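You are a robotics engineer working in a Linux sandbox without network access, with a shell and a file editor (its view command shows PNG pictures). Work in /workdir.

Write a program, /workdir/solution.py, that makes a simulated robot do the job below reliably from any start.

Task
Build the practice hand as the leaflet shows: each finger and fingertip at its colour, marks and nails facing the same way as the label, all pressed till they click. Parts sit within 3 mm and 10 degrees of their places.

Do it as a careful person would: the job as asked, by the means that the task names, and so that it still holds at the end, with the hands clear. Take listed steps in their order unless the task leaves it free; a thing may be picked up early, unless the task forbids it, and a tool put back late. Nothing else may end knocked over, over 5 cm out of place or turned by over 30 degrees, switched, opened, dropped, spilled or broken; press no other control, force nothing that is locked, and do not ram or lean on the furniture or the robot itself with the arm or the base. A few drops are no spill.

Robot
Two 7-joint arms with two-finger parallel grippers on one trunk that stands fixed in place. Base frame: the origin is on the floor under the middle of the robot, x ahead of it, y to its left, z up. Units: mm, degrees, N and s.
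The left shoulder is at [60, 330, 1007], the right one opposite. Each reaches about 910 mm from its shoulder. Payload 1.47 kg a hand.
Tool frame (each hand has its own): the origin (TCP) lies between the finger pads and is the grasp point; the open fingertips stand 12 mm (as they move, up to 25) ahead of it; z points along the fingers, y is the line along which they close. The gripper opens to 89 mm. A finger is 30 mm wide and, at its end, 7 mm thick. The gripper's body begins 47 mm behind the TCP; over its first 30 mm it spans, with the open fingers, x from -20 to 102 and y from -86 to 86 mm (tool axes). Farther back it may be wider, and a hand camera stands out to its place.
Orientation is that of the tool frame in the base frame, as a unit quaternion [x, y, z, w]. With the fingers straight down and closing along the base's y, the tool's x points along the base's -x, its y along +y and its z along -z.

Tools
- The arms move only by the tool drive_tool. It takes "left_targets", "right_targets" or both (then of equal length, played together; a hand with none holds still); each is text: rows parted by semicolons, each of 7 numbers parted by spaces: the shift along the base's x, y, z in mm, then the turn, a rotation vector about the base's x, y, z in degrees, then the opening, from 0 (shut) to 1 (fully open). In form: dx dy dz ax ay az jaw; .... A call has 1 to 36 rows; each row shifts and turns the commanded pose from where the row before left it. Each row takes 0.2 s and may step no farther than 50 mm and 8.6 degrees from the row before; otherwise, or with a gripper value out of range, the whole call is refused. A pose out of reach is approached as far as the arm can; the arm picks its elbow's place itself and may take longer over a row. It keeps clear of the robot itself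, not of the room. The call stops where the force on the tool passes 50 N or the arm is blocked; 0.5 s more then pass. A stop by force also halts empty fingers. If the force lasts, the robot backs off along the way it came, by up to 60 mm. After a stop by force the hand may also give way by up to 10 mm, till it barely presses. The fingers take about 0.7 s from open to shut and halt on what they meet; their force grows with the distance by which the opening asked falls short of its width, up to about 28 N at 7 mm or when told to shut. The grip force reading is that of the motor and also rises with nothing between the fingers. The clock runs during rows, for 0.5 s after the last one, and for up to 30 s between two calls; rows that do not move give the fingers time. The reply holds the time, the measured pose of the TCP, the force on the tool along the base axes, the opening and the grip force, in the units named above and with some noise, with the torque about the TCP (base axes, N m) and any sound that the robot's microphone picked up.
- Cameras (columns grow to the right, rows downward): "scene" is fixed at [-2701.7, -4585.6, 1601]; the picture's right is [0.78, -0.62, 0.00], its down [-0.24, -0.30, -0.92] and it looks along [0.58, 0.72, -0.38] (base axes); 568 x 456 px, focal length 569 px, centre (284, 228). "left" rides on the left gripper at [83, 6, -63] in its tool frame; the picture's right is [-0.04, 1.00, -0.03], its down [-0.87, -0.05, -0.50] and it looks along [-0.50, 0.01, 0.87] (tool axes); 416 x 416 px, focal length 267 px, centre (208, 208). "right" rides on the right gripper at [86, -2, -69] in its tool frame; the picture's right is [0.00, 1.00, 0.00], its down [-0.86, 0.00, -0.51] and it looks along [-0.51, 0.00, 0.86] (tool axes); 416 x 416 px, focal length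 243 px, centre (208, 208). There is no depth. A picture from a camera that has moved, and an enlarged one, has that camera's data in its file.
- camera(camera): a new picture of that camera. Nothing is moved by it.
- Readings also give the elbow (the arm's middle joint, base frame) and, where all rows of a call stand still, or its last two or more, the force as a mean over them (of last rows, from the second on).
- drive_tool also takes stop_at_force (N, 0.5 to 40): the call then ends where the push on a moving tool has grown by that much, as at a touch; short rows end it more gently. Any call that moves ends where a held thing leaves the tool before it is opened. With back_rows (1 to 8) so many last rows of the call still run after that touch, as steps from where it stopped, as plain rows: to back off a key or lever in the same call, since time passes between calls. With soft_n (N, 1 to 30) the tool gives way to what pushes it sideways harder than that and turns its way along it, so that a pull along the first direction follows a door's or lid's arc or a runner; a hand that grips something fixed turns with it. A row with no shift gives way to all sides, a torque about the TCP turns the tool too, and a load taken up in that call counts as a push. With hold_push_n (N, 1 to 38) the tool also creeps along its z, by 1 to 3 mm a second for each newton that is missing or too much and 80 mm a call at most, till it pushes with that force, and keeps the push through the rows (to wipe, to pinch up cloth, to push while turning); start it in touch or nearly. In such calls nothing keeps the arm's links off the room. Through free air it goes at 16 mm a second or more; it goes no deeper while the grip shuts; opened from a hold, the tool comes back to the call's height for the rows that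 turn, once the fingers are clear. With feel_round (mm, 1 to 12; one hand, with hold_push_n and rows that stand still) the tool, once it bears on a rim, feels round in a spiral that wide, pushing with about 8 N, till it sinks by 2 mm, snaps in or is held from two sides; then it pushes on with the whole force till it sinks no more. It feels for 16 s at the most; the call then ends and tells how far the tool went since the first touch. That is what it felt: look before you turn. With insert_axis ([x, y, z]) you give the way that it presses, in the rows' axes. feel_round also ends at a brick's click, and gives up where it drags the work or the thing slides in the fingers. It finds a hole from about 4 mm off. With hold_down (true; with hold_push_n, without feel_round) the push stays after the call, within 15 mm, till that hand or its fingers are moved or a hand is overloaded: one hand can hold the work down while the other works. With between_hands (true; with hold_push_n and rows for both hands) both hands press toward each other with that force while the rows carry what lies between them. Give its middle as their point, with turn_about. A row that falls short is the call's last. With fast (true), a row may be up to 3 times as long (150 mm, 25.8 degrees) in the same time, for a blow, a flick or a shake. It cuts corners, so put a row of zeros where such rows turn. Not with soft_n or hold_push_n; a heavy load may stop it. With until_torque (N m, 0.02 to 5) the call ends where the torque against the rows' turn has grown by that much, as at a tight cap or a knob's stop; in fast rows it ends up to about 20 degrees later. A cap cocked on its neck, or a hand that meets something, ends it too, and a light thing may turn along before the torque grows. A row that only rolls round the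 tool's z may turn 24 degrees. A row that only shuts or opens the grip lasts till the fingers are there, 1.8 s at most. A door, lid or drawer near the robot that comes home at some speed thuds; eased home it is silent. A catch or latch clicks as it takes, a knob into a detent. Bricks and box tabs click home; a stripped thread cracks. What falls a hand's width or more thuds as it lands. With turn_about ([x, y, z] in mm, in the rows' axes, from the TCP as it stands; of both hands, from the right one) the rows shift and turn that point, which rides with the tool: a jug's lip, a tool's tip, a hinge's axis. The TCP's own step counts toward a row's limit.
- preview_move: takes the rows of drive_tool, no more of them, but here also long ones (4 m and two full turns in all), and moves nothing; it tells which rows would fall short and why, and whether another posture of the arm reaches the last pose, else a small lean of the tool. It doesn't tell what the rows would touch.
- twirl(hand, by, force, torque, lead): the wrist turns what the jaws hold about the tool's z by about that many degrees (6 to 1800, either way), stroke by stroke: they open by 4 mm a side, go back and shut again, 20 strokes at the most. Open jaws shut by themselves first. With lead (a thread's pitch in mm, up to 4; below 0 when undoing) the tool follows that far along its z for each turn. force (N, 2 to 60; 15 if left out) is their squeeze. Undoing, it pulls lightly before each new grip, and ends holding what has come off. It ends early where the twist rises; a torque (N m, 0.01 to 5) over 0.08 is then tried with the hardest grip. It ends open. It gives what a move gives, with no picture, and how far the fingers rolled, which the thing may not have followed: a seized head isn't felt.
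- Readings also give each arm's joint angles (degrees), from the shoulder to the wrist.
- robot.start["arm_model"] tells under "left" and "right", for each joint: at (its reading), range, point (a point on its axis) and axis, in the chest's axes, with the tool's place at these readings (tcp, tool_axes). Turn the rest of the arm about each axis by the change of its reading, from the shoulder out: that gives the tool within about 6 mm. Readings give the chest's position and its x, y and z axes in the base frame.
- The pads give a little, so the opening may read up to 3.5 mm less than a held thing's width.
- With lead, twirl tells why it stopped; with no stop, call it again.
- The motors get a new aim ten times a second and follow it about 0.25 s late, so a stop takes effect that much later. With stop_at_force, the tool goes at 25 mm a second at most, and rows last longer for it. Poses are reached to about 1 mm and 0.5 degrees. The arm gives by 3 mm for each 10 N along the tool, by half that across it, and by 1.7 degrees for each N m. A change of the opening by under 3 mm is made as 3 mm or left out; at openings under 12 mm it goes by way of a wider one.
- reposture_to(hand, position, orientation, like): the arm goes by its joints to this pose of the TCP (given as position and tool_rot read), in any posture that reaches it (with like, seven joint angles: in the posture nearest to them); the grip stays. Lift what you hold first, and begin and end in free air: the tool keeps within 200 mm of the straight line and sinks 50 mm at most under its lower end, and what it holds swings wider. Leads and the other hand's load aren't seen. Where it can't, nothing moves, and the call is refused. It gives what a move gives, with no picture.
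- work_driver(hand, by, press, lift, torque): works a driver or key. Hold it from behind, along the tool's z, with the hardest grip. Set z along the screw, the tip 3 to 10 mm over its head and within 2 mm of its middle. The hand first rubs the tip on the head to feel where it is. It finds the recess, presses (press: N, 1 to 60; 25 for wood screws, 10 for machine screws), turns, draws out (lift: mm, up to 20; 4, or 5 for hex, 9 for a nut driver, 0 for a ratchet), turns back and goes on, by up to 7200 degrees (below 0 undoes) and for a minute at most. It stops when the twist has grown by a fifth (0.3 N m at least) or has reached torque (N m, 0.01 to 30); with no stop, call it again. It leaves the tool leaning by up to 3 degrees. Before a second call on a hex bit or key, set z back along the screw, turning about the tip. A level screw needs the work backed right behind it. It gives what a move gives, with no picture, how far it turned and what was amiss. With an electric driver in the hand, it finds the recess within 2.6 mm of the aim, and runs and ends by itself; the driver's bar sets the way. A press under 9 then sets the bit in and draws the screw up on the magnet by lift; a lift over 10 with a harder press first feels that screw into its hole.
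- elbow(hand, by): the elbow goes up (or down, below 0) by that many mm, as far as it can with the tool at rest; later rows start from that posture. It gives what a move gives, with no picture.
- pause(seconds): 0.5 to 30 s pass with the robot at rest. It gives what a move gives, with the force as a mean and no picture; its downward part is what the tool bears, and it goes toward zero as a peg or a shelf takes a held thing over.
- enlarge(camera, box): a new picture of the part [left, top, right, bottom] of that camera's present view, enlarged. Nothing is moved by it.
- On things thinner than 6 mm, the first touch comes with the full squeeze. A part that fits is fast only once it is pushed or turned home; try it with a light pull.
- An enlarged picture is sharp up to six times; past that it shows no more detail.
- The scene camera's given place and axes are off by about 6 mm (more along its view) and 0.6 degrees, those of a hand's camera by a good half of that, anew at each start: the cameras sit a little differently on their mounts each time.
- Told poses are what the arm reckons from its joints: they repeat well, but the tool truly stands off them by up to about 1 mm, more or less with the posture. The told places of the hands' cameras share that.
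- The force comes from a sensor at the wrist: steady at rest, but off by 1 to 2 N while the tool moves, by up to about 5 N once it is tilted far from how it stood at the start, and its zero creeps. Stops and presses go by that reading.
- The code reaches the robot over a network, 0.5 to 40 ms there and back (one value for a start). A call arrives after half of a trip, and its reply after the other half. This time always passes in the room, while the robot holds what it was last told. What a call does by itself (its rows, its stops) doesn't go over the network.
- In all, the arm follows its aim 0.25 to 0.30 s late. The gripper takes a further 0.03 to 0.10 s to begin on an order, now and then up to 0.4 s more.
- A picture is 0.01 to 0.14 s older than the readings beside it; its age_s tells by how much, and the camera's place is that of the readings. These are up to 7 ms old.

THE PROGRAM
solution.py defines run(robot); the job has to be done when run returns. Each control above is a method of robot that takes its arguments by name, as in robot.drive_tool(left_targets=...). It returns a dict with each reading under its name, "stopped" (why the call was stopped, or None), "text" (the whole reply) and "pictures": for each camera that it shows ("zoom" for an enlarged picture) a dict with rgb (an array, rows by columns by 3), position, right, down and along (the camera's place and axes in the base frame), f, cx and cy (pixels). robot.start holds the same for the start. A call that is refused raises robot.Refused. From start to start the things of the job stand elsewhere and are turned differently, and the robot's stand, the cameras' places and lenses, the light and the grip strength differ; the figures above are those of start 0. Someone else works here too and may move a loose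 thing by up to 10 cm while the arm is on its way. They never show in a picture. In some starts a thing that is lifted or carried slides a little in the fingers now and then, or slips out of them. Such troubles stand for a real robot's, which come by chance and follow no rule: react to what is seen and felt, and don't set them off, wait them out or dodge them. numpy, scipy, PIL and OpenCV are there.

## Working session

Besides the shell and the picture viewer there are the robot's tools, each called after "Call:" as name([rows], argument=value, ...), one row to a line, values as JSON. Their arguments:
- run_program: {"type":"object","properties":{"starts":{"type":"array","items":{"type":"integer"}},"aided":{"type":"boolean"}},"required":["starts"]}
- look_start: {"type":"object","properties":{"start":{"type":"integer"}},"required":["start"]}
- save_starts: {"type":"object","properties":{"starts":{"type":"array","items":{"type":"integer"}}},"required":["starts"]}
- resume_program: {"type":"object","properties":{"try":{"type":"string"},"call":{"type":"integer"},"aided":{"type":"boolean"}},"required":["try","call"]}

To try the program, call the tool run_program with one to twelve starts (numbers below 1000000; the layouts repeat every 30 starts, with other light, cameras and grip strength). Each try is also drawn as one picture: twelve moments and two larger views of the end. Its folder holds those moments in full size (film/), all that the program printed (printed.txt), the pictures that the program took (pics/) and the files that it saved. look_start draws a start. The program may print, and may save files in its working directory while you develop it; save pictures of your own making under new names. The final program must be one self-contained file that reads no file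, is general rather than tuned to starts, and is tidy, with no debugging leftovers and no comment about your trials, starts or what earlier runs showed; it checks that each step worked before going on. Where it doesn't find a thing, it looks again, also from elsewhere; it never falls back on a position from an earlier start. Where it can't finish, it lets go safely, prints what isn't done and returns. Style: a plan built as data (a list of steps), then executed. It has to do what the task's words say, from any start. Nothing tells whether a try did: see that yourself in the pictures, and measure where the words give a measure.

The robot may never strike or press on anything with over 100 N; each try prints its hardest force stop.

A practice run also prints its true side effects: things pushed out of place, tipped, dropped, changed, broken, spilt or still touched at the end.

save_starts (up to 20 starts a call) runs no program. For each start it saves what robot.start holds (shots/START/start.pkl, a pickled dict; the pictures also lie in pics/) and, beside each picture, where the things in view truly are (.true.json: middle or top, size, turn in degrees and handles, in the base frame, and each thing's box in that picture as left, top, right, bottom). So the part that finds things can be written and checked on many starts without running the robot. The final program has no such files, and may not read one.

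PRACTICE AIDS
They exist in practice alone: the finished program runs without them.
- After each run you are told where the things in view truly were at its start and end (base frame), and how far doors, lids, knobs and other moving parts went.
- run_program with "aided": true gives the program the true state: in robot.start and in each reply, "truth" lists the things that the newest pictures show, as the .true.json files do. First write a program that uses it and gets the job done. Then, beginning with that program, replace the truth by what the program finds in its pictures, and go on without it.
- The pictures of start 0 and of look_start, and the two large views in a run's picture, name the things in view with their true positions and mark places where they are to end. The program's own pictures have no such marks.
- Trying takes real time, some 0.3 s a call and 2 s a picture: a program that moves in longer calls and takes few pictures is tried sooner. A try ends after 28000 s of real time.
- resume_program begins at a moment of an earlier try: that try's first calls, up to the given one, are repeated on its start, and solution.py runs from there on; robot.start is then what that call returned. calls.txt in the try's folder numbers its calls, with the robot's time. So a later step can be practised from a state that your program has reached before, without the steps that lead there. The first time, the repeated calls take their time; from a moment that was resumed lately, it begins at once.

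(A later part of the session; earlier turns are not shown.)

```bash
cd /workdir; ls -la . src dev; wc -l src/*.py; cat src/a_geom.py src/b_views.py
```

```text
.:
total 88
drwxr-xr-x  8 agent agent  4096 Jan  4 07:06 .
drwxr-xr-x 22 root  root   4096 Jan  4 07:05 ..
drwxr-xr-x  2 agent agent  4096 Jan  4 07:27 dev
drwxr-xr-x  2 agent agent  4096 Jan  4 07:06 pics
drwxr-xr-x 39 agent agent  4096 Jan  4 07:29 runs
drwxr-xr-x 30 agent agent  4096 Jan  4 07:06 shots
-rw-r--r--  1 agent agent 54861 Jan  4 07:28 solution.py
drwxr-xr-x  2 agent agent  4096 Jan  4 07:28 src
drwxr-xr-x  3 agent agent  4096 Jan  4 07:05 start0

dev:
total 352
drwxr-xr-x 2 agent agent  4096 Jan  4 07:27 .
drwxr-xr-x 8 agent agent  4096 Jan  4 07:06 ..
-rw-r--r-- 1 agent agent  1405 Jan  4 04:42 base0.py
-rw-r--r-- 1 agent agent  4030 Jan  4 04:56 base1.py
-rw-r--r-- 1 agent agent  7164 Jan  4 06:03 cal.pkl
-rw-r--r-- 1 agent agent  3890 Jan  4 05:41 collect.py
-rw-r--r-- 1 agent agent   602 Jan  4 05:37 ds.py
-rw-r--r-- 1 agent agent  2698 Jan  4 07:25 found_0.pkl
-rw-r--r-- 1 agent agent  2380 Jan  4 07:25 found_1.pkl
-rw-r--r-- 1 agent agent  2698 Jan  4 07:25 found_2.pkl
-rw-r--r-- 1 agent agent  2380 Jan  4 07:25 found_3.pkl
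-rw-r--r-- 1 agent agent  2539 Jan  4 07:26 found_4.pkl
-rw-r--r-- 1 agent agent  2698 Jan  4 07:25 found_40.pkl
-rw-r--r-- 1 agent agent  2698 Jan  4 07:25 found_41.pkl
-rw-r--r-- 1 agent agent  2698 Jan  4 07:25 found_42.pkl
-rw-r--r-- 1 agent agent  2698 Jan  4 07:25 found_43.pkl
-rw-r--r-- 1 agent agent  2698 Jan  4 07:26 found_44.pkl
-rw-r--r-- 1 agent agent  2698 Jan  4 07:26 found_45.pkl
-rw-r--r-- 1 agent agent  2698 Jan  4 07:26 found_46.pkl
-rw-r--r-- 1 agent agent  2698 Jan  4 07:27 found_47.pkl
-rw-r--r-- 1 agent agent  2698 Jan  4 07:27 found_48.pkl
-rw-r--r-- 1 agent agent  2698 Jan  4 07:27 found_49.pkl
-rw-r--r-- 1 agent agent  2539 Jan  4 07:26 found_5.pkl
-rw-r--r-- 1 agent agent  2380 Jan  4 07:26 found_6.pkl
-rw-r--r-- 1 agent agent  2698 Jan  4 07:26 found_7.pkl
-rw-r--r-- 1 agent agent  2698 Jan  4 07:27 found_8.pkl
-rw-r--r-- 1 agent agent  2698 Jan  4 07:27 found_9.pkl
-rw-r--r-- 1 agent agent  2632 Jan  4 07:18 inst_0.pkl
-rw-r--r-- 1 agent agent  2632 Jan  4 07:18 inst_1.pkl
-rw-r--r-- 1 agent agent  2632 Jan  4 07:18 inst_2.pkl
-rw-r--r-- 1 agent agent  2632 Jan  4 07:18 inst_3.pkl
-rw-r--r-- 1 agent agent  2632 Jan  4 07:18 inst_4.pkl
-rw-r--r-- 1 agent agent  2632 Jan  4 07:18 inst_40.pkl
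-rw-r--r-- 1 agent agent  2632 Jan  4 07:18 inst_41.pkl
-rw-r--r-- 1 agent agent  2632 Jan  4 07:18 inst_42.pkl
-rw-r--r-- 1 agent agent  2632 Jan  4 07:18 inst_43.pkl
-rw-r--r-- 1 agent agent  2632 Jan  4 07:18 inst_44.pkl
-rw-r--r-- 1 agent agent  2632 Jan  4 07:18 inst_45.pkl
-rw-r--r-- 1 agent agent  2632 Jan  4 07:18 inst_46.pkl
-rw-r--r-- 1 agent agent  2632 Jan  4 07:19 inst_47.pkl
-rw-r--r-- 1 agent agent  2632 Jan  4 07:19 inst_48.pkl
-rw-r--r-- 1 agent agent  2632 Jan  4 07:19 inst_49.pkl
-rw-r--r-- 1 agent agent  2632 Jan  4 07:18 inst_5.pkl
-rw-r--r-- 1 agent agent  2632 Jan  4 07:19 inst_6.pkl
-rw-r--r-- 1 agent agent  2632 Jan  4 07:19 inst_7.pkl
-rw-r--r-- 1 agent agent  2632 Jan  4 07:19 inst_8.pkl
-rw-r--r-- 1 agent agent  2632 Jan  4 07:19 inst_9.pkl
-rw-r--r-- 1 agent agent  2798 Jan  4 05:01 kin.py
-rw-r--r-- 1 agent agent  2427 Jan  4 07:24 lib.py
-rw-r--r-- 1 agent agent  5721 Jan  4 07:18 models.py
-rw-r--r-- 1 agent agent   677 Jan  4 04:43 mont.py
-rwxr-xr-x 1 agent agent   361 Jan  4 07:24 par.sh
-rw-r--r-- 1 agent agent  1686 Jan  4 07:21 params.py
-rw-r--r-- 1 agent agent  1708 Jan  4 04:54 rect.py
-rw-r--r-- 1 agent agent  2686 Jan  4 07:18 refine.py
-rw-r--r-- 1 agent agent   555 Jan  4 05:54 t_cal.py
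-rw-r--r-- 1 agent agent  1372 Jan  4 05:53 t_cal2.py
-rw-r--r-- 1 agent agent   849 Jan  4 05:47 t_col.py
-rw-r--r-- 1 agent agent   615 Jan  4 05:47 t_col2.py
-rw-r--r-- 1 agent agent   867 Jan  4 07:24 t_find.py
-rw-r--r-- 1 agent agent  1540 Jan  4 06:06 t_inst.py
-rw-r--r-- 1 agent agent   721 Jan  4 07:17 t_looks.py
-rw-r--r-- 1 agent agent  1052 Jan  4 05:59 t_pad.py
-rw-r--r-- 1 agent agent  2067 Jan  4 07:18 t_ref.py
-rw-r--r-- 1 agent agent   739 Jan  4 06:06 t_show.py
-rw-r--r-- 1 agent agent  1344 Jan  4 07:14 t_tones.py
-rw-r--r-- 1 agent agent   570 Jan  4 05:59 t_v.py
-rw-r--r-- 1 agent agent 70689 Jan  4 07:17 truths.pkl
-rw-r--r-- 1 agent agent   902 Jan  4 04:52 truthtab.py

src:
total 72
drwxr-xr-x 2 agent agent 4096 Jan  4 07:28 .
drwxr-xr-x 8 agent agent 4096 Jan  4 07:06 ..
-rw-r--r-- 1 agent agent 6058 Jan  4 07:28 a_geom.py
-rw-r--r-- 1 agent agent 2553 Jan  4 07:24 b_views.py
-rw-r--r-- 1 agent agent 3752 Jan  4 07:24 c_shapes.py
-rw-r--r-- 1 agent agent 5212 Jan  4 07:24 c_things.py
-rw-r--r-- 1 agent agent 3831 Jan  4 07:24 d_render.py
-rw-r--r-- 1 agent agent 7014 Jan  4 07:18 e_fit.py
-rw-r--r-- 1 agent agent 4791 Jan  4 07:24 f_calib.py
-rw-r--r-- 1 agent agent 7348 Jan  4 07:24 g_find.py
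-rw-r--r-- 1 agent agent 7787 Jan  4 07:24 h_scene.py
-rw-r--r-- 1 agent agent 3939 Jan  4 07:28 k_arms.py
  171 src/a_geom.py
   62 src/b_views.py
   91 src/c_shapes.py
  106 src/c_things.py
   78 src/d_render.py
  130 src/e_fit.py
   91 src/f_calib.py
  134 src/g_find.py
  141 src/h_scene.py
   78 src/k_arms.py
 1082 total
"""Builds the practice hand: palm on the stand, then the fingers, then the fingertips.

Lengths are in mm, angles in degrees, forces in N. Poses are 4 x 4 matrices.
Every part has its own frame: z runs up along it, and its mark or nail faces -y.
"""
from contextlib import suppress
from copy import copy
from dataclasses import dataclass, field
from functools import cache
from itertools import combinations, product

import cv2
import numpy as np
from scipy import ndimage
from scipy.optimize import least_squares
from scipy.spatial.transform import Rotation

cv2.setNumThreads(1)
RANDOM = np.random.default_rng(0)


# ---------------------------------------------------------------- geometry

EX, EY, UP = np.eye(3)
TOOL_DOWN = np.diag([1.0, -1.0, -1.0])


def norm(v):
    return np.linalg.norm(v, axis=-1)


def unit(v):
    v = np.asarray(v, float)
    return v / (norm(v)[..., None] + 1e-12)


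def heading(degrees):
    a = np.radians(degrees)
    return np.stack([np.cos(a), np.sin(a), np.zeros_like(a)], -1)


def bearing(v):
    return np.degrees(np.arctan2(v[..., 1], v[..., 0]))


def turn(rotvec):
    """The rotation matrix of a rotation vector given in degrees."""
    return Rotation.from_rotvec(np.asarray(rotvec, float), degrees=True).as_matrix()


def rotvec(R):
    return Rotation.from_matrix(R).as_rotvec(degrees=True)


def axes(z, x):
    """The frame whose z is given and whose x lies as near to the given one as it can."""
    z = unit(z)
    x = unit(x - z * np.sum(z * x, -1, keepdims=True))
    z = np.broadcast_to(z, x.shape)
    return np.stack([x, np.cross(z, x), z], -1)


def pose(p=(0, 0, 0), R=np.eye(3)):
    p, R = np.asarray(p, float), np.asarray(R, float)
    T = np.zeros(np.broadcast_shapes(p.shape[:-1], R.shape[:-2]) + (4, 4))
    T[..., :3, :3], T[..., :3, 3], T[..., 3, 3] = R, p, 1
    return T


def invert(T):
    R = np.swapaxes(T[..., :3, :3], -1, -2)
    return pose(-(R @ T[..., :3, 3:])[..., 0], R)


def place(T, points):
    """Points (n, 3) of a frame, carried by its pose or poses."""
    return np.asarray(points, float) @ np.swapaxes(T[..., :3, :3], -1, -2) + T[..., None, :3, 3]


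def point(T, p):
    return place(T, [p])[..., 0, :]


def shifted(T, by):
    return pose(T[..., :3, 3] + by, T[..., :3, :3])


def apart(A, B):
    """Distance and angle between two poses."""
    return norm(A[:3, 3] - B[:3, 3]), norm(rotvec(A[:3, :3].T @ B[:3, :3]))


def lattice(*ranges):
    return np.stack(np.meshgrid(*ranges, indexing='ij'), -1).reshape(-1, len(ranges)).astype(float)


# ---------------------------------------------------------------- the arms

SIDES = ('left', 'right')
OTHER = {'left': 'right', 'right': 'left'}
SHOULDER = {'left': np.array([60.0, 330, 1007]), 'right': np.array([60.0, -330, 1007])}
MIRROR = {'left': np.array([-1, 1, -1, 1, -1, 1, -1]), 'right': np.ones(7)}
UPPER_ARM, UPPER_BEND = np.hypot(52.5, 293), np.arctan2(52.5, 293)
FOREARM, FORE_BEND = np.hypot(77.5, 342.5), np.arctan2(77.5, 342.5)
TOOL_LENGTH, WRIST_OFFSET = 247, 76
FULL_OPENING = 89


@dataclass
class Posture:
    """Elbow-up postures for a stack of tool poses."""
    joints: np.ndarray
    spare: np.ndarray
    wrist: np.ndarray
    forearm: np.ndarray

    def ease(self):
        """How far each posture is from a stretched arm, a straight wrist or a joint's end; below 0 is out."""
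        q = self.joints
        return np.min([self.spare - 8, 3 * (q[:, 5] - 24), 3 * (150 - q[:, 5]), 3 * (150 - abs(q[:, 4])),
                       3 * (168 - abs(q[:, 6])), 3 * (150 - q[:, 3])], 0)


def posture(side, T):
    T = T.reshape(-1, 4, 4)
    x, z = T[:, :3, 0], T[:, :3, 2]
    flange = T[:, :3, 3] - TOOL_LENGTH * z - SHOULDER[side]
    fore = unit(flange * [1, 1, 0]) - 0.3 * UP
    for _ in range(6):
        outward = unit(fore - z * np.sum(fore * z, 1)[:, None])
        wrist = flange - WRIST_OFFSET * outward
        span = np.clip(norm(wrist), 120, UPPER_ARM + FOREARM - 0.01)
        lean = np.arctan2(norm(wrist[:, :2]), wrist[:, 2])
        upper = lean - UPPER_BEND - np.arccos((UPPER_ARM**2 + span**2 - FOREARM**2) / (2 * UPPER_ARM * span))
        lower = lean + FORE_BEND + np.arccos((FOREARM**2 + span**2 - UPPER_ARM**2) / (2 * FOREARM * span))
        radial = unit(wrist * [1, 1, 0])
        fore = radial * np.sin(lower)[:, None] + UP * np.cos(lower)[:, None]

    def angle(a, b, about):
        return np.arctan2(np.sum(np.cross(a, b) * about, 1), np.sum(a * b, 1))

    joints = np.stack([np.arctan2(wrist[:, 1], wrist[:, 0]), upper, 0 * upper, lower - upper,
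                       angle(np.cross(UP, radial), np.cross(outward, z), fore),
                       np.arccos(np.clip(np.sum(fore * z, 1), -1, 1)), angle(outward, x, z)], 1)
    return Posture(np.degrees(joints) * MIRROR[side], UPPER_ARM + FOREARM - norm(wrist),
                   wrist + SHOULDER[side], fore)


def lean_and_yaw(R):
    """A tool's turn as a yaw about the vertical, followed by a lean from pointing straight down."""
    axis = np.cross(-UP, R[:, 2])
    lean = unit(axis) * np.degrees(np.arctan2(norm(axis), -R[2, 2]))
    return lean, bearing((turn(-lean) @ R)[:, 0])


def leaning(lean, yaw):
    return turn(lean) @ turn(np.asarray(yaw, float)[..., None] * UP) @ TOOL_DOWN


def glide(side, A, B, step=40):
    """Tool poses along the straight line from A to B, rolling the way the last joint allows."""
    (lean_a, yaw_a), (lean_b, yaw_b) = lean_and_yaw(A[:3, :3]), lean_and_yaw(B[:3, :3])
    rolls = posture(side, np.array([A, B])).joints[:, 6] * -MIRROR[side][6]
    swing = np.diff(bearing(np.array([A[:3, 3], B[:3, 3]]) - SHOULDER[side]))[0]
    yaw_by = (yaw_b - yaw_a + 180) % 360 - 180
    if abs(yaw_by) > 12:
        yaw_by += 360 * round((rolls[1] - rolls[0] + swing - yaw_by) / 360)
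    count = np.ceil(max(1, norm(B[:3, 3] - A[:3, 3]) / step, (abs(yaw_by) + norm(lean_b - lean_a)) / 8.2))
    s = np.arange(1, count + 1)[:, None] / count
    return pose(A[:3, 3] + s * (B[:3, 3] - A[:3, 3]),
                leaning(lean_a + s * (lean_b - lean_a), yaw_a + s[:, 0] * yaw_by))


# ---------------------------------------------------------------- pictures

def sample(image, at, outside=0.0):
    """The image's values at any array of (column, row) places."""
    flat = np.clip(at.reshape(-1, 2), -9, 9999).astype(np.float32)
    grid = np.concatenate([flat, np.zeros((-len(flat) % 512 or 512, 2), np.float32)]).reshape(-1, 512, 2)
    values = cv2.remap(image, grid, None, cv2.INTER_LINEAR, borderValue=(outside,) * 4)
    return values.reshape((-1,) + image.shape[2:])[:len(flat)].reshape(at.shape[:-1] + image.shape[2:])


def blur(image, sigma):
    return cv2.GaussianBlur(image, (0, 0), sigma)


def camera_pose(picture):
    return pose(picture['position'], axes(np.array(picture['along']), np.array(picture['right'])))


class View:
    """A picture from a hand's camera, and how that hand stood."""

    def __init__(self, picture, side=None, tool=None, opening=None, correction=np.eye(4)):
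        self.side, self.tool, self.opening = side, tool, opening
        self.rgb = np.ascontiguousarray(picture['rgb'], np.uint8)
        self.size = np.array(self.rgb.shape[1::-1])
        self.f, self.centre = picture['f'], np.array([picture['cx'], picture['cy']]) - 0.5
        self.told = camera_pose(picture)
        self.camera = self.told @ correction
        self.share = None

    @property
    def eye(self):
        return self.camera[:3, 3]

    def pixels(self, local):
        return self.centre + self.f * local[..., :2] / np.maximum(local[..., 2:], 1)

    def project(self, points):
        return self.pixels((points - self.eye) @ self.camera[:3, :3])

    def shows(self, points, border=0):
        at = self.project(points)
        return np.all((at > border) & (at < self.size - 1 - border), -1)

    def glimpses(self, middles, radius):
        """Whether some of a ball about each of these points is in the picture."""
        depth = (middles - self.eye) @ self.camera[:3, 2:3]
        return (depth[..., 0] > 20) & self.shows(middles, -0.7 * radius * self.f / np.maximum(depth, 20))

    def sightlines(self, at):
        """Directions through these pixels in the camera's axes, one unit deep."""
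        return np.concatenate([(at - self.centre) / self.f, np.ones(at.shape[:-1] + (1,))], -1)

    def on_level(self, at, z):
        return meet_level(self.camera, self.sightlines(at), z)


def meet_level(camera, sightlines, z):
    rays = (camera[..., :3, :3] @ sightlines[..., None])[..., 0]
    return camera[..., :3, 3] + rays * ((z - camera[..., 2, 3]) / np.minimum(rays[..., 2], -1e-3))[..., None]
```

```bash
cd /workdir; cat src/c_shapes.py src/c_things.py
```

```text
# ---------------------------------------------------------------- shapes

COLOURS = ('red', 'yellow', 'teal', 'purple', 'pink')
MATERIALS = COLOURS + ('cream', 'board', 'grey', 'black', 'white', 'hole', 'table')


class Shape:
    """Smooth patches of one material each, given as (material, triangles)."""

    def __init__(self, patches):
        self.corners = np.concatenate([triangles for _, triangles in patches])
        self.patch = np.repeat(np.arange(len(patches)), [len(triangles) for _, triangles in patches])
        self.material = np.array([MATERIALS.index(name) for name, _ in patches])[self.patch]
        self.ahead = np.where(self.material == MATERIALS.index('hole'), 1.5, 0)
        self.low, self.high = self.corners.min((0, 1)), self.corners.max((0, 1))
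        self.middle, self.radius = (self.low + self.high) / 2, norm(self.high - self.low) / 2


def oval(z, half_x, half_y, corner, x=0, y=0, steps=7):
    """A level rectangle with rounded corners."""
    corner = min(corner, half_x, half_y)
    quarters = [corner * heading(np.linspace(0, 90, steps) + 90 * k) + [sx * (half_x - corner), sy * (half_y - corner), 0]
                for k, (sx, sy) in enumerate([(1, 1), (-1, 1), (-1, -1), (1, -1)])]
    return np.concatenate(quarters) + [x, y, z]


def circle(z, radius, steps=32):
    return radius * heading(np.arange(steps) * 360 / steps) + z * UP


def rectangle(z, half_x, half_y, x=0, y=0):
    return oval(z, half_x, half_y, 0, x, y, steps=1)


def sheet(rows):
    rows = np.asarray(rows)
    a, b, c, d = rows[:-1, :-1], rows[:-1, 1:], rows[1:, 1:], rows[1:, :-1]
    return np.concatenate([np.stack(corners, -2).reshape(-1, 3, 3) for corners in ((a, b, c), (a, c, d))])


def tube(rings):
    return sheet([np.vstack([ring, ring[:1]]) for ring in rings])


def lid(ring):
    return np.stack([np.broadcast_to(ring.mean(0), ring.shape), ring, np.roll(ring, -1, 0)], 1)


def solid(material, rings):
    return [(material, tube(rings)), (material, lid(rings[-1])), (material, lid(rings[0][::-1]))]


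def prism(material, rings):
    rings = np.array(rings)
    return [(material, sheet(rings[:, [k - 1, k]])) for k in range(4)] + solid(material, rings)[1:]


def block(material, low, high):
    (x, y, _), (half_x, half_y, _) = np.add(low, high) / 2, np.subtract(high, low) / 2
    return prism(material, [rectangle(z, half_x, half_y, x, y) for z in (low[2], high[2])])


def peg(material, half_x, half_y, root, end, chamfer, x=0, y=0):
    way = 1 if end > root else -1
    return prism(material, [rectangle(z, half_x - cut, half_y - cut, x, y)
                            for z, cut in ((root, 0), (end - way * chamfer, 0), (end, chamfer))][::way])


def arc(z, radius, half_angle, y=0, steps=9):
    """A level arc on the front side."""
    return radius * heading(np.linspace(-half_angle, half_angle, steps) - 90) + [0, y, z]


def finger_reach(opening):
    """How far the gripper's finger tips stand ahead of the tool's origin."""
    return np.sqrt(57**2 - (opening / 2 - 8.2)**2) - 32


def finger_boxes(opening):
    """The gripper's fingers as boxes in the tool's frame, two of each: pads, their mounts, then the links."""
    tip, gap = finger_reach(opening), opening / 2 + 0.5
    boxes = [((-14.8, gap, tip - 38), (14.8, gap + 7.5, tip)), ((-8, gap + 7, tip - 60), (8, gap + 13.7, tip - 10)),
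             ((-10, gap + 3, tip - 60), (10, gap + 17, tip - 31)), ((-10, gap + 4, -50), (10, gap + 30, tip - 44)),
             ((-10, 14, -60), (10, 54 + 0.36 * opening, tip - 56))]
    return np.sort([np.multiply(box, (1, side, 1)) for box in boxes for side in (1, -1)], 1)


def boxes_shape(boxes):
    return Shape([('black', np.concatenate([face for box in boxes for _, face in block('black', *box)]))])


# ---------------------------------------------------------------- the kit

FINGER_LENGTH = {'red': 34, 'yellow': 50, 'teal': 59, 'purple': 54, 'pink': 39}
SOCKETS = {'red': (-67, 0, 68), 'yellow': (-34.5, 0, 112), 'teal': (-11.5, 0, 112),
           'purple': (11.5, 0, 112), 'pink': (34.5, 0, 112)}
RACK_HOLES = [(x, 40, 19) for x in range(-100, 101, 50)]
BOARD_THICKNESS = 6
PALM_POST = Shape(block('grey', (-29, -6, 0), (29, 6, 18)))
UPRIGHT = np.eye(3)[None]
ON_ITS_SIDE = turn(90 * EX) @ turn(np.arange(0, 360, 15)[:, None] * UP)


def finger_shape(colour):
    length = FINGER_LENGTH[colour]
    heights, radii = length * np.array([0, 0.37, 0.5, 0.58, 0.66, 1]), (9.05, 8.55, 9, 7.9, 8.7, 8)
    mark = sheet([arc(z, np.interp(z, heights, radii) + 0.15, 47) for z in (2.1, 14)])
    return Shape(solid('cream', list(map(circle, heights, radii))) + [(colour, mark)]
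                 + peg(colour, 4.2, 2.95, 0, -12, 1) + peg(colour, 3.25, 1.9, length, length + 8.9, 0.65))


def tip_shape(colour):
    nail = [np.vstack([arc(z, 8.6, half_angle), arc(z, 7.6, half_angle)[::-1]])
            for z, half_angle in ((3.3, 32), (8.5, 62), (18, 64), (26.2, 54), (32.1, 31), (35, 8))]
    return Shape(solid('cream', list(map(circle, (0, 15.2, 20.2, 23.5), (8, 8, 6.65, 3.1))))
                 + [(colour, tube(nail)), ('hole', lid(rectangle(0, 3.6, 2.3)[::-1]))])


def palm_shape():
    body = ((0, 27.9, 18.8), (18, 27.3, 19), (28, 28.7, 18.3), (45, 36.6, 17.5), (62, 43.1, 16.2),
            (80, 46.1, 15), (100, 47.2, 13.3), (112, 46.8, 12))
    ball = ((26, 8, 6.7, -20.6), (40, 20, 14, -39.3), (52, 23.3, 13.3, -53.9), (68, 16.5, 11.1, -63.6))
    return Shape(solid('cream', [oval(z, half_x, half_y, half_y) for z, half_x, half_y in body])
                 + solid('cream', [oval(z, half_x, half_y, half_y, x) for z, half_x, half_y, x in ball])
                 + [('hole', lid(rectangle(z, 4.7, 3.2, x))) for x, _, z in SOCKETS.values()]
                 + [('hole', lid(rectangle(0, 12.2, 7.2)[::-1]))])


def stand_shape():
    return Shape(solid('black', [circle(z, radius, 48) for z, radius in ((0, 62), (14.5, 62), (18, 58.2))])
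                 + solid('grey', [oval(z, 29, 20, 18) for z in (18, 23)]) + peg('grey', 11.8, 6.7, 23, 46, 0.9)
                 + [('white', lid(rectangle(18.2, 32.3, 8.3, 0, -36.1)))])


def rack_shape():
    """The pink board, with its bar of holes for the fingers and its pins for the fingertips."""
    return Shape(solid('board', [oval(z, 135, 85, 12) for z in (0, BOARD_THICKNESS)])
                 + solid('grey', [oval(z, 118, 12.3, 2, 0, 40) for z in (BOARD_THICKNESS, 19)])
                 + [face for x in range(-90, 91, 45) for face in peg('grey', 2.8, 1.8, BOARD_THICKNESS, 13, 0.3, x, -40)]
                 + [('hole', lid(rectangle(z, 5, 3.45, x, y))) for x, y, z in RACK_HOLES])


def palm_board_shape():
    return Shape(solid('grey', [oval(z, 90, 60, 12) for z in (0, BOARD_THICKNESS)]))


def leaflet_shape():
    slopes = [sheet([[(x, side * 96 * (1 - s), 265 * s) for x in (-210, 210)] for s in np.linspace(0, 1, 27)])
              for side in (1, -1)]
    return Shape([('cream', np.concatenate(slopes + [slope[:, ::-1] for slope in slopes]))])


@dataclass(eq=False)
class Thing:
    """Something on the table. A part belongs at its seat on its base, and goes that deep in.

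    The signs tell where to look for it: (material, width of a square, least share of that square)."""
    name: str
    kind: str
    shape: Shape
    signs: list
    rests: np.ndarray
    base: 'Thing' = None
    seat: tuple = None
    depth: float = 0
    pose: np.ndarray = None
    fitted: bool = False

    def __post_init__(self):
        corners = self.shape.corners.reshape(-1, 3)
        self.hull = corners[np.unique((corners @ lattice(*[range(-2, 3)] * 3).T).argmax(0))]
        self.flat, self.round = self.base is None, self.kind in ('finger', 'tip')

    @property
    def middle(self):
        return point(self.pose, self.shape.middle)

    @property
    def home(self):
        return self.base.pose @ pose(self.seat)


def kit():
    """All known things by name, in the order in which they are best looked for."""
    stand = Thing('stand', 'stand', stand_shape(), [('white', 8, 0.6), ('black', 45, 0.5)], UPRIGHT, fitted=True)
    palm = Thing('palm', 'palm', palm_shape(), [('cream', 16, 0.85)], turn([0 * EX, 93 * EX, -93 * EX]), stand, (0, 0, 24), 22)
    things = [Thing('leaflet', 'leaflet', leaflet_shape(), [('cream', 110, 0.7)], UPRIGHT),
              Thing('rack', 'board', rack_shape(), [('board', 30, 0.9)], UPRIGHT), stand, palm,
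              Thing('palm board', 'board', palm_board_shape(), [('grey', 25, 0.8)], UPRIGHT)]
    rests = np.concatenate([ON_ITS_SIDE, UPRIGHT.repeat(12, 0)])
    fingers = [Thing(f'{colour} finger', 'finger', finger_shape(colour), [(colour, 2, 0.4), ('cream', 22, 0.08)], rests,
                     palm, SOCKETS[colour], 12) for colour in COLOURS]
    tips = [Thing(f'{colour} tip', 'tip', tip_shape(colour), finger.signs, rests, finger, (0, 0, FINGER_LENGTH[colour]), 9)
            for colour, finger in zip(COLOURS, fingers)]
    return {thing.name: thing for thing in things + fingers + tips}
```

```bash
cd /workdir; cat src/d_render.py src/e_fit.py src/f_calib.py
```

```text
# ---------------------------------------------------------------- drawing shapes into views

NOTHING = 10000.0


def runs(first, count):
    """Expands runs of whole numbers: for each number, its run and itself."""
    count = np.maximum(count, 0).astype(int)
    run = np.repeat(np.arange(len(count)), count)
    return run, (first[run] + np.arange(len(run)) - (np.cumsum(count) - count)[run]).astype(int)


def render(view, shape, T):
    """For each pixel, the shape's triangle that it shows (or -1), and how deep that lies."""
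    width, height = view.size
    corners = place(invert(view.camera) @ T, shape.corners)
    normal = np.cross(corners[:, 1] - corners[:, 0], corners[:, 2] - corners[:, 0])
    offset = np.sum(normal * corners[:, 0], 1)
    faces = np.flatnonzero((offset < -1e-6) & (corners[..., 2].min(1) > 5))
    at = view.pixels(corners[faces])
    top = np.ceil(at[..., 1].min(1)).clip(0, height)
    k, row = runs(top, np.floor(at[..., 1].max(1)).clip(-1, height - 1) - top + 1)
    a, edge = at[k], (np.roll(at, 1, 1) - at)[k]
    s = (row[:, None] - a[..., 1]) / (edge[..., 1] + 1e-9)
    crossing, crosses = a[..., 0] + s * edge[..., 0], (s >= 0) & (s <= 1)
    left = np.ceil(np.where(crosses, crossing, 1e4).min(1)).clip(0, width)
    span, column = runs(left, np.floor(np.where(crosses, crossing, -1).max(1)).clip(-1, width - 1) - left + 1)
    face, row = faces[k[span]], row[span]
    depth = offset[face] / np.sum(normal[face] * view.sightlines(np.stack([column, row], -1)), 1)
    nothing = int(100 * NOTHING) << 16
    nearest = np.full(width * height, nothing, np.int64)
    np.minimum.at(nearest, row * width + column, ((depth - shape.ahead[face]) * 100).astype(np.int64) << 16 | face)
    nearest = nearest.reshape(height, width)
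    face = np.where(nearest < nothing, nearest & 0xFFFF, -1)
    return face, (nearest >> 16) / 100 + shape.ahead[face] * (face >= 0)


@dataclass
class Outline:
    """Points on a shape's visible edges; each normal points from the inner material to the outer one."""
    at: np.ndarray
    normal: np.ndarray
    points: np.ndarray
    face: np.ndarray
    inner: np.ndarray
    outer: np.ndarray


def outline(view, shape, T, cover, most=400):
    """The shape's edges in a view, but for those that the cover's depths hide."""
    face, depth = render(view, shape, T)
    patch = np.where(face < 0, -1, np.where(cover < depth - 0.5, -2, shape.patch[face]))
    pairs = []
    for step in ([1, 0], [0, 1]):
        differs = patch[step[0]:, step[1]:] != patch[:len(patch) - step[0], :patch.shape[1] - step[1]]
        pairs.append(np.argwhere(differs)[:, None] + [[0, 0], step])
    pairs = np.concatenate(pairs)
    pairs = pairs[np.all((pairs >= 4) & (pairs < view.size[::-1] - 4), (1, 2))]
    pairs = pairs[RANDOM.permutation(len(pairs))[:most]]
    rank = depth - shape.ahead[face]
    farther_first = np.diff(rank[pairs[..., 0], pairs[..., 1]])[:, 0] < 0
    pairs[farther_first] = pairs[farther_first, ::-1]
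    near, far = (tuple(pairs[:, k].T) for k in (0, 1))

    disc = lattice(range(-3, 4), range(-3, 4)).astype(int)
    disc = disc[norm(disc) < 3.7]
    around = patch[tuple(np.moveaxis(pairs[:, :1] + disc, -1, 0))]
    own, other = around == patch[near][:, None], around == patch[far][:, None]
    normal = (other.astype(float) - own) @ disc[:, ::-1]
    good = ((own | other).mean(1) > 0.9) & (norm(normal) > 42) & (patch[near] >= 0) & (patch[far] >= -1)
    good &= cover[far] > depth[near] - 0.5
    at = pairs.mean(1)[:, ::-1]
    points = place(invert(T) @ view.camera, view.sightlines(at) * depth[near][:, None])
    material = np.append(shape.material, -1)
    return Outline(*(values[good] for values in (at, unit(normal), points, face[near],
                                                 material[face[near]], material[face[far]])))


# ---------------------------------------------------------------- telling materials by their colour

# Each look: material, its mean (redness, blueness, log brightness) against the table top,
# the spreads of these three, and how redness and blueness go together.
LOOKS = [
    ('red', (1.05, 0.05, -0.7), (0.26, 0.08, 0.45), 0.1),
    ('yellow', (0.27, -0.62, -0.3), (0.08, 0.17, 0.45), 0.0),
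    ('teal', (-0.6, -0.01, -0.55), (0.19, 0.06, 0.45), 0.1),
    ('purple', (0.42, 0.62, -0.7), (0.1, 0.17, 0.5), 0.7),
    ('pink', (0.49, 0.15, -0.05), (0.08, 0.055, 0.25), 0.5),
    ('pink', (0.6, 0.19, -0.7), (0.11, 0.08, 0.4), 0.5),
    ('cream', (0.105, -0.09, 0.1), (0.04, 0.025, 0.3), 0.2),
    ('cream', (0.15, -0.085, -0.55), (0.08, 0.035, 0.35), 0.1),
    ('board', (0.25, 0.03, 0.05), (0.04, 0.027, 0.25), 0.3),
    ('board', (0.31, 0.055, -0.6), (0.05, 0.035, 0.3), 0.3),
    ('table', (0.01, 0.0, 0.0), (0.035, 0.022, 0.3), -0.5),
    ('table', (0.08, 0.02, -0.35), (0.06, 0.022, 0.3), 0.5),
    ('table', (0.01, 0.01, -1.2), (0.05, 0.035, 0.55), 0.0),
]


def tones(rgb):
    level = rgb.mean(-1)
    return np.stack([(rgb[..., 0] - rgb[..., 1]) / (level + 0.15), (rgb[..., 2] - rgb[..., 1]) / (level + 0.15),
                     np.log(level + 0.05)], -1)


def ramp(value, low, high):
    return np.clip((value - low) / (high - low), 0, 1)


def window(view, table, width):
    """A square of pixels about that wide on the table."""
    side = int(np.clip(width * view.f / (view.eye[2] - table), 5, 150)) | 1
    return np.ones((side, side), np.uint8)


def speckled(view, table):
    """From 0 to 1: how surely a pixel lies in no smooth patch."""
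    level, square = np.log(blur(view.rgb.mean(2, dtype=np.float32), 0.8) + 25), window(view, table, 9)
    return ramp(cv2.erode(cv2.morphologyEx(level, cv2.MORPH_GRADIENT, square), square), 0.07, 0.17)


def table_colour(views, table):
    pixels = []
    for view in views:
        sure = cv2.erode(speckled(view, table), np.ones((15, 15))) > 0.9
        pixels.append(blur(view.rgb, 3)[sure & (view.rgb.mean(2) > 60)])
    return np.median(np.concatenate(pixels), 0).astype(np.float32)


def classify(view, white, table):
    """Gives the view each pixel's share of each material, from 0 to 255."""
    tone = tones(blur(view.rgb / white, 0.9))
    share = np.full(tone.shape[:2] + (len(MATERIALS),), 1e-9, np.float32)
    for material, mean, spread, link in LOOKS:
        a, b, level = np.moveaxis((tone - np.float32(mean)) / np.float32(spread), -1, 0)
        distance = (a**2 + b**2 - 2 * link * a * b) / (1 - link**2) + level**2
        share[..., MATERIALS.index(material)] += (1 + distance / 10)**-6.5 / (np.prod(spread) * np.sqrt(1 - link**2))
    share /= share.sum(-1, keepdims=True)
    neutral, level, rough = share[..., MATERIALS.index('table')].copy(), tone[..., 2], speckled(view, table)
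    rule = {'table': neutral * rough, 'grey': neutral * (1 - rough) * ramp(level, -1.0, -0.6),
            'black': ramp(level, -0.1, -1.0), 'white': (1 - share[..., :5].sum(-1)) * ramp(level, -0.3, 0.05),
            'hole': ramp(cv2.morphologyEx(level, cv2.MORPH_BLACKHAT, window(view, table, 22)), 0.15, 0.45)}
    for material, value in rule.items():
        share[..., MATERIALS.index(material)] = value
    view.share = (255 * share).astype(np.uint8)


def share_at(view, at, material):
    column, row = np.moveaxis(np.clip(np.rint(at), 0, view.size - 1).astype(int), -1, 0)
    return view.share[row, column, material] / 255


# ---------------------------------------------------------------- fitting a shape to its edges

def find_edges(view, edge, reach):
    """For each outline point: how far along its normal the picture has that edge, and how surely."""
    steps = np.arange(-reach - 4, reach + 5)
    line = edge.at[:, None] + steps[:, None] * edge.normal[:, None]
    across = edge.normal[:, None, ::-1] * [1, -1]
    rgb = sum(sample(view.rgb, line + k * across).astype(np.float32) for k in (-2, -1, 0, 1, 2)) / 5
    strength = norm(ndimage.gaussian_filter1d(rgb, 0.8, axis=1, order=1))
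    inner = share_at(view, line, edge.inner[:, None])
    outer = np.where(edge.outer[:, None] < 0, 1 - inner, share_at(view, line, edge.outer[:, None]))
    count = 2 * reach + 1
    inside, outside = (sum(share[:, k:k + count] for k in ks) / 3 for share, ks in ((inner, (0, 1, 2)), (outer, (6, 7, 8))))
    before, here, after = (strength[:, k:k + count] for k in (3, 4, 5))
    sure = (0.1 + inside) * (0.2 + outside) * here / (here + 6) * (here >= np.maximum(before, after))
    best = np.arange(len(sure)), (sure * (1 - 0.3 * (steps[4:-4] / reach)**2)).argmax(1)
    return best[1] - reach + vertex(before[best], here[best], after[best]).clip(-0.5, 0.5), sure[best]


def fit(shape, T, views, covers, leeway=(8, 8, 8, 20, 20, 20), frame=np.eye(3), reaches=(4, 4, 2.5, 1.5, 0.9, 0.6), slip=0.002):
    """The pose near T whose edges lie on those in the views.

    The leeway tells how far T may be off, along and about the frame's axes. Each view may be off a little, too."""
    slips = [norm(point(T, shape.middle) - view.eye) * slip * np.array([1, 1, 3]) for view in views]
    prior = 1 / np.append(leeway, slips)**2
    total = np.zeros(len(prior))
    for reach in reaches:
        centre = point(T, shape.middle)
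        rows, misses, weights, grains = [np.zeros((0, len(prior)))], [[]], [[]], [[]]
        for k, (view, cover) in enumerate(zip(views, covers)):
            own = slice(6 + 3 * k, 9 + 3 * k)
            edge = outline(view, shape, shifted(T, view.camera[:3, :3] @ total[own]), cover)
            if len(edge.at) < 8:
                continue
            points = place(T, edge.points)
            grain = np.maximum((points - view.eye) @ view.camera[:3, 2], 20) / view.f
            miss, sure = find_edges(view, edge, int(np.clip(reach / grain.mean(), 2, 36)))
            slope = -np.sum(edge.normal * view.sightlines(edge.at)[:, :2], 1)
            push = np.column_stack([edge.normal, slope]) @ view.camera[:3, :3].T
            row = np.zeros((len(miss), len(prior)))
            row[:, :3], row[:, 3:6] = push @ frame, np.radians(np.cross(points - centre, push) @ frame)
            row[:, own] = push @ view.camera[:3, :3]
            rows.append(row), misses.append(miss * grain), grains.append(grain)
            weights.append(sure * 0.2 / (0.15**2 + (0.6 * grain)**2 + (0.1 * reach)**2))
        rows, misses, weights, grains = (np.concatenate(values) for values in (rows, misses, weights, grains))
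        step = np.zeros(len(prior))
        for tightness in (0.5, 1, 2, 3, 4):
            weighted = rows.T * weights / (1 + ((misses - rows @ step) / np.maximum(reach / tightness, grains))**2)
            step = np.linalg.solve(weighted @ rows + np.diag(prior), weighted @ misses - prior * total)
        total += step
        R = turn(frame @ step[3:6]) @ T[:3, :3]
        T = pose(centre + frame @ step[:3] - R @ shape.middle, R)
    global SHIFTS; SHIFTS=total[6:].reshape(-1,3)
    return T


# ---------------------------------------------------------------- the cameras' true seats and the table's height

ZONE = np.array([[300.0, -620], [1000, 780]])


def zone_grid(step, z):
    xs, ys = (np.arange(*span, step) for span in ZONE.T)
    return lattice(xs, ys, [z]).reshape(len(xs), len(ys), 3)


def grain(view, grid):
    """The view's fine pattern, laid out on a level grid and evened in contrast."""
    at = view.project(grid)
    grey = sample(blur(view.rgb.mean(2, dtype=np.float32), 0.6), at)
    fine = grey - blur(grey, 3)
    return fine / np.sqrt(blur(fine**2, 6) + 9) * view.shows(grid, 3)


def matched_spots(views, z, slack):
    """Spots of the table's pattern that two views share: both views' numbers and sightlines."""
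    step, half = 1.2, 16
    grid, reach = zone_grid(step, z), int(slack / step) + half
    flats = [grain(view, grid) for view in views]
    rich = [cv2.blur(flat**2, (2 * half + 1,) * 2) > 0.7 for flat in flats]
    spots = []
    for r, c in product(*(range(reach, n - reach, 30) for n in grid.shape[:2])):
        for i, j in combinations([k for k in range(len(views)) if rich[k][r, c]], 2):
            fit = cv2.matchTemplate(flats[j][r - reach:r + reach + 1, c - reach:c + reach + 1],
                                    flats[i][r - half:r + half + 1, c - half:c + half + 1], cv2.TM_CCOEFF_NORMED)
            peak = np.unravel_index(fit.argmax(), fit.shape)
            if fit[peak] < 0.5 or min(peak) == 0 or max(peak) == len(fit) - 1:
                continue
            shift = np.zeros(3)
            for axis, line in enumerate((fit[:, peak[1]], fit[peak[0]])):
                shift[axis] = step * (peak[axis] + vertex(*line[peak[axis] - 1:peak[axis] + 2]) + half - reach)
            spots.append([i, j, *views[i].sightlines(views[i].project(grid[r, c])),
                          *views[j].sightlines(views[j].project(grid[r, c] + shift))])
    return np.array(spots).reshape(-1, 8)


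def vertex(before, peak, after):
    return 0.5 * (after - before) / np.maximum(2 * peak - before - after, 1e-6)


def finger_tips(views):
    """The point between the finger tips in the camera's axes: as told, and as these views of one camera show it."""
    view = copy(views[0])
    view.rgb, view.share = np.max([v.rgb for v in views], 0), np.min([v.share for v in views], 0)
    shape, reach = boxes_shape(finger_boxes(view.opening)[:4]), finger_reach(view.opening)
    tip = point(view.tool, (0, 0, reach))
    in_tool = view.sightlines(lattice(*map(range, view.size))) @ view.camera[:3, :3].T @ view.tool[:3, :3]
    eye = point(invert(view.tool), view.eye)
    rear = eye[2] - eye[0] * in_tool[:, 2] / np.minimum(in_tool[:, 0], -1e-3) < reach - 34
    cover = np.where(rear, 0, np.inf).reshape(view.size).T
    seen = fit(shape, view.tool, [view], [cover], (5, 5, 5, 0.4, 0.4, 0.4), reaches=(10, 8, 5, 3, 2, 1, 1))
    global DV; DV=(view,shape,seen,cover)
    return point(invert(view.told), tip), point(invert(view.camera) @ seen, (0, 0, reach))


def calibrate(views, z):
    """Corrects each camera's told seat, so that all views agree on the table's pattern and on the fingers.

    Gives the corrections and the table's height."""
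    told = np.array([view.told for view in views])
    owner = np.array([SIDES.index(view.side) for view in views])
    tips = np.array([finger_tips([view for view in views if view.side == side]) for side in SIDES])
    # The unknowns: both seats, the table's height, and where each view was truly taken from.
    leeway = np.concatenate([np.tile([3, 3, 3, 0.3, 0.3, 0.3], 2), [30], np.full(3 * len(views), 0.4)])
    guess = np.zeros(len(leeway))

    def corrections(x):
        seats = x[:12].reshape(2, 6)
        return pose(seats[:, :3], turn(seats[:, 3:]))

    def misfit(x, spots, scale):
        cameras = shifted(told @ corrections(x)[owner], x[13:].reshape(-1, 3))
        a, b = (meet_level(cameras[spots[:, k].astype(int)], spots[:, 2 + 3 * k:5 + 3 * k], z + x[12]) for k in (0, 1))
        gaps = (a - b)[:, :2] / np.hypot(1, norm(a - b) / scale)[:, None]
        off_tips = place(corrections(x), tips[:, 1:])[:, 0] - tips[:, 0]
        return np.concatenate([gaps.ravel() / 0.3, off_tips.ravel() / 0.4, x / leeway])

    for slack, scales in ((26, (6, 2)), (5, (1, 0.4))):
        spots = matched_spots(views, z + guess[12], slack)
        for scale in scales:
            guess = least_squares(misfit, guess, args=(spots, scale), x_scale=leeway, max_nfev=25).x
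        for view, k in zip(views, owner):
            view.camera = view.told @ corrections(guess)[k]
    global DBG; DBG=(len(spots), np.median(abs(misfit(guess,spots,99)))*.3, guess, misfit(guess,spots,1)[2*len(spots):][:6]*.4, tips[:,0]-tips[:,1])
    return dict(zip(SIDES, corrections(guess))), z + guess[12]
```

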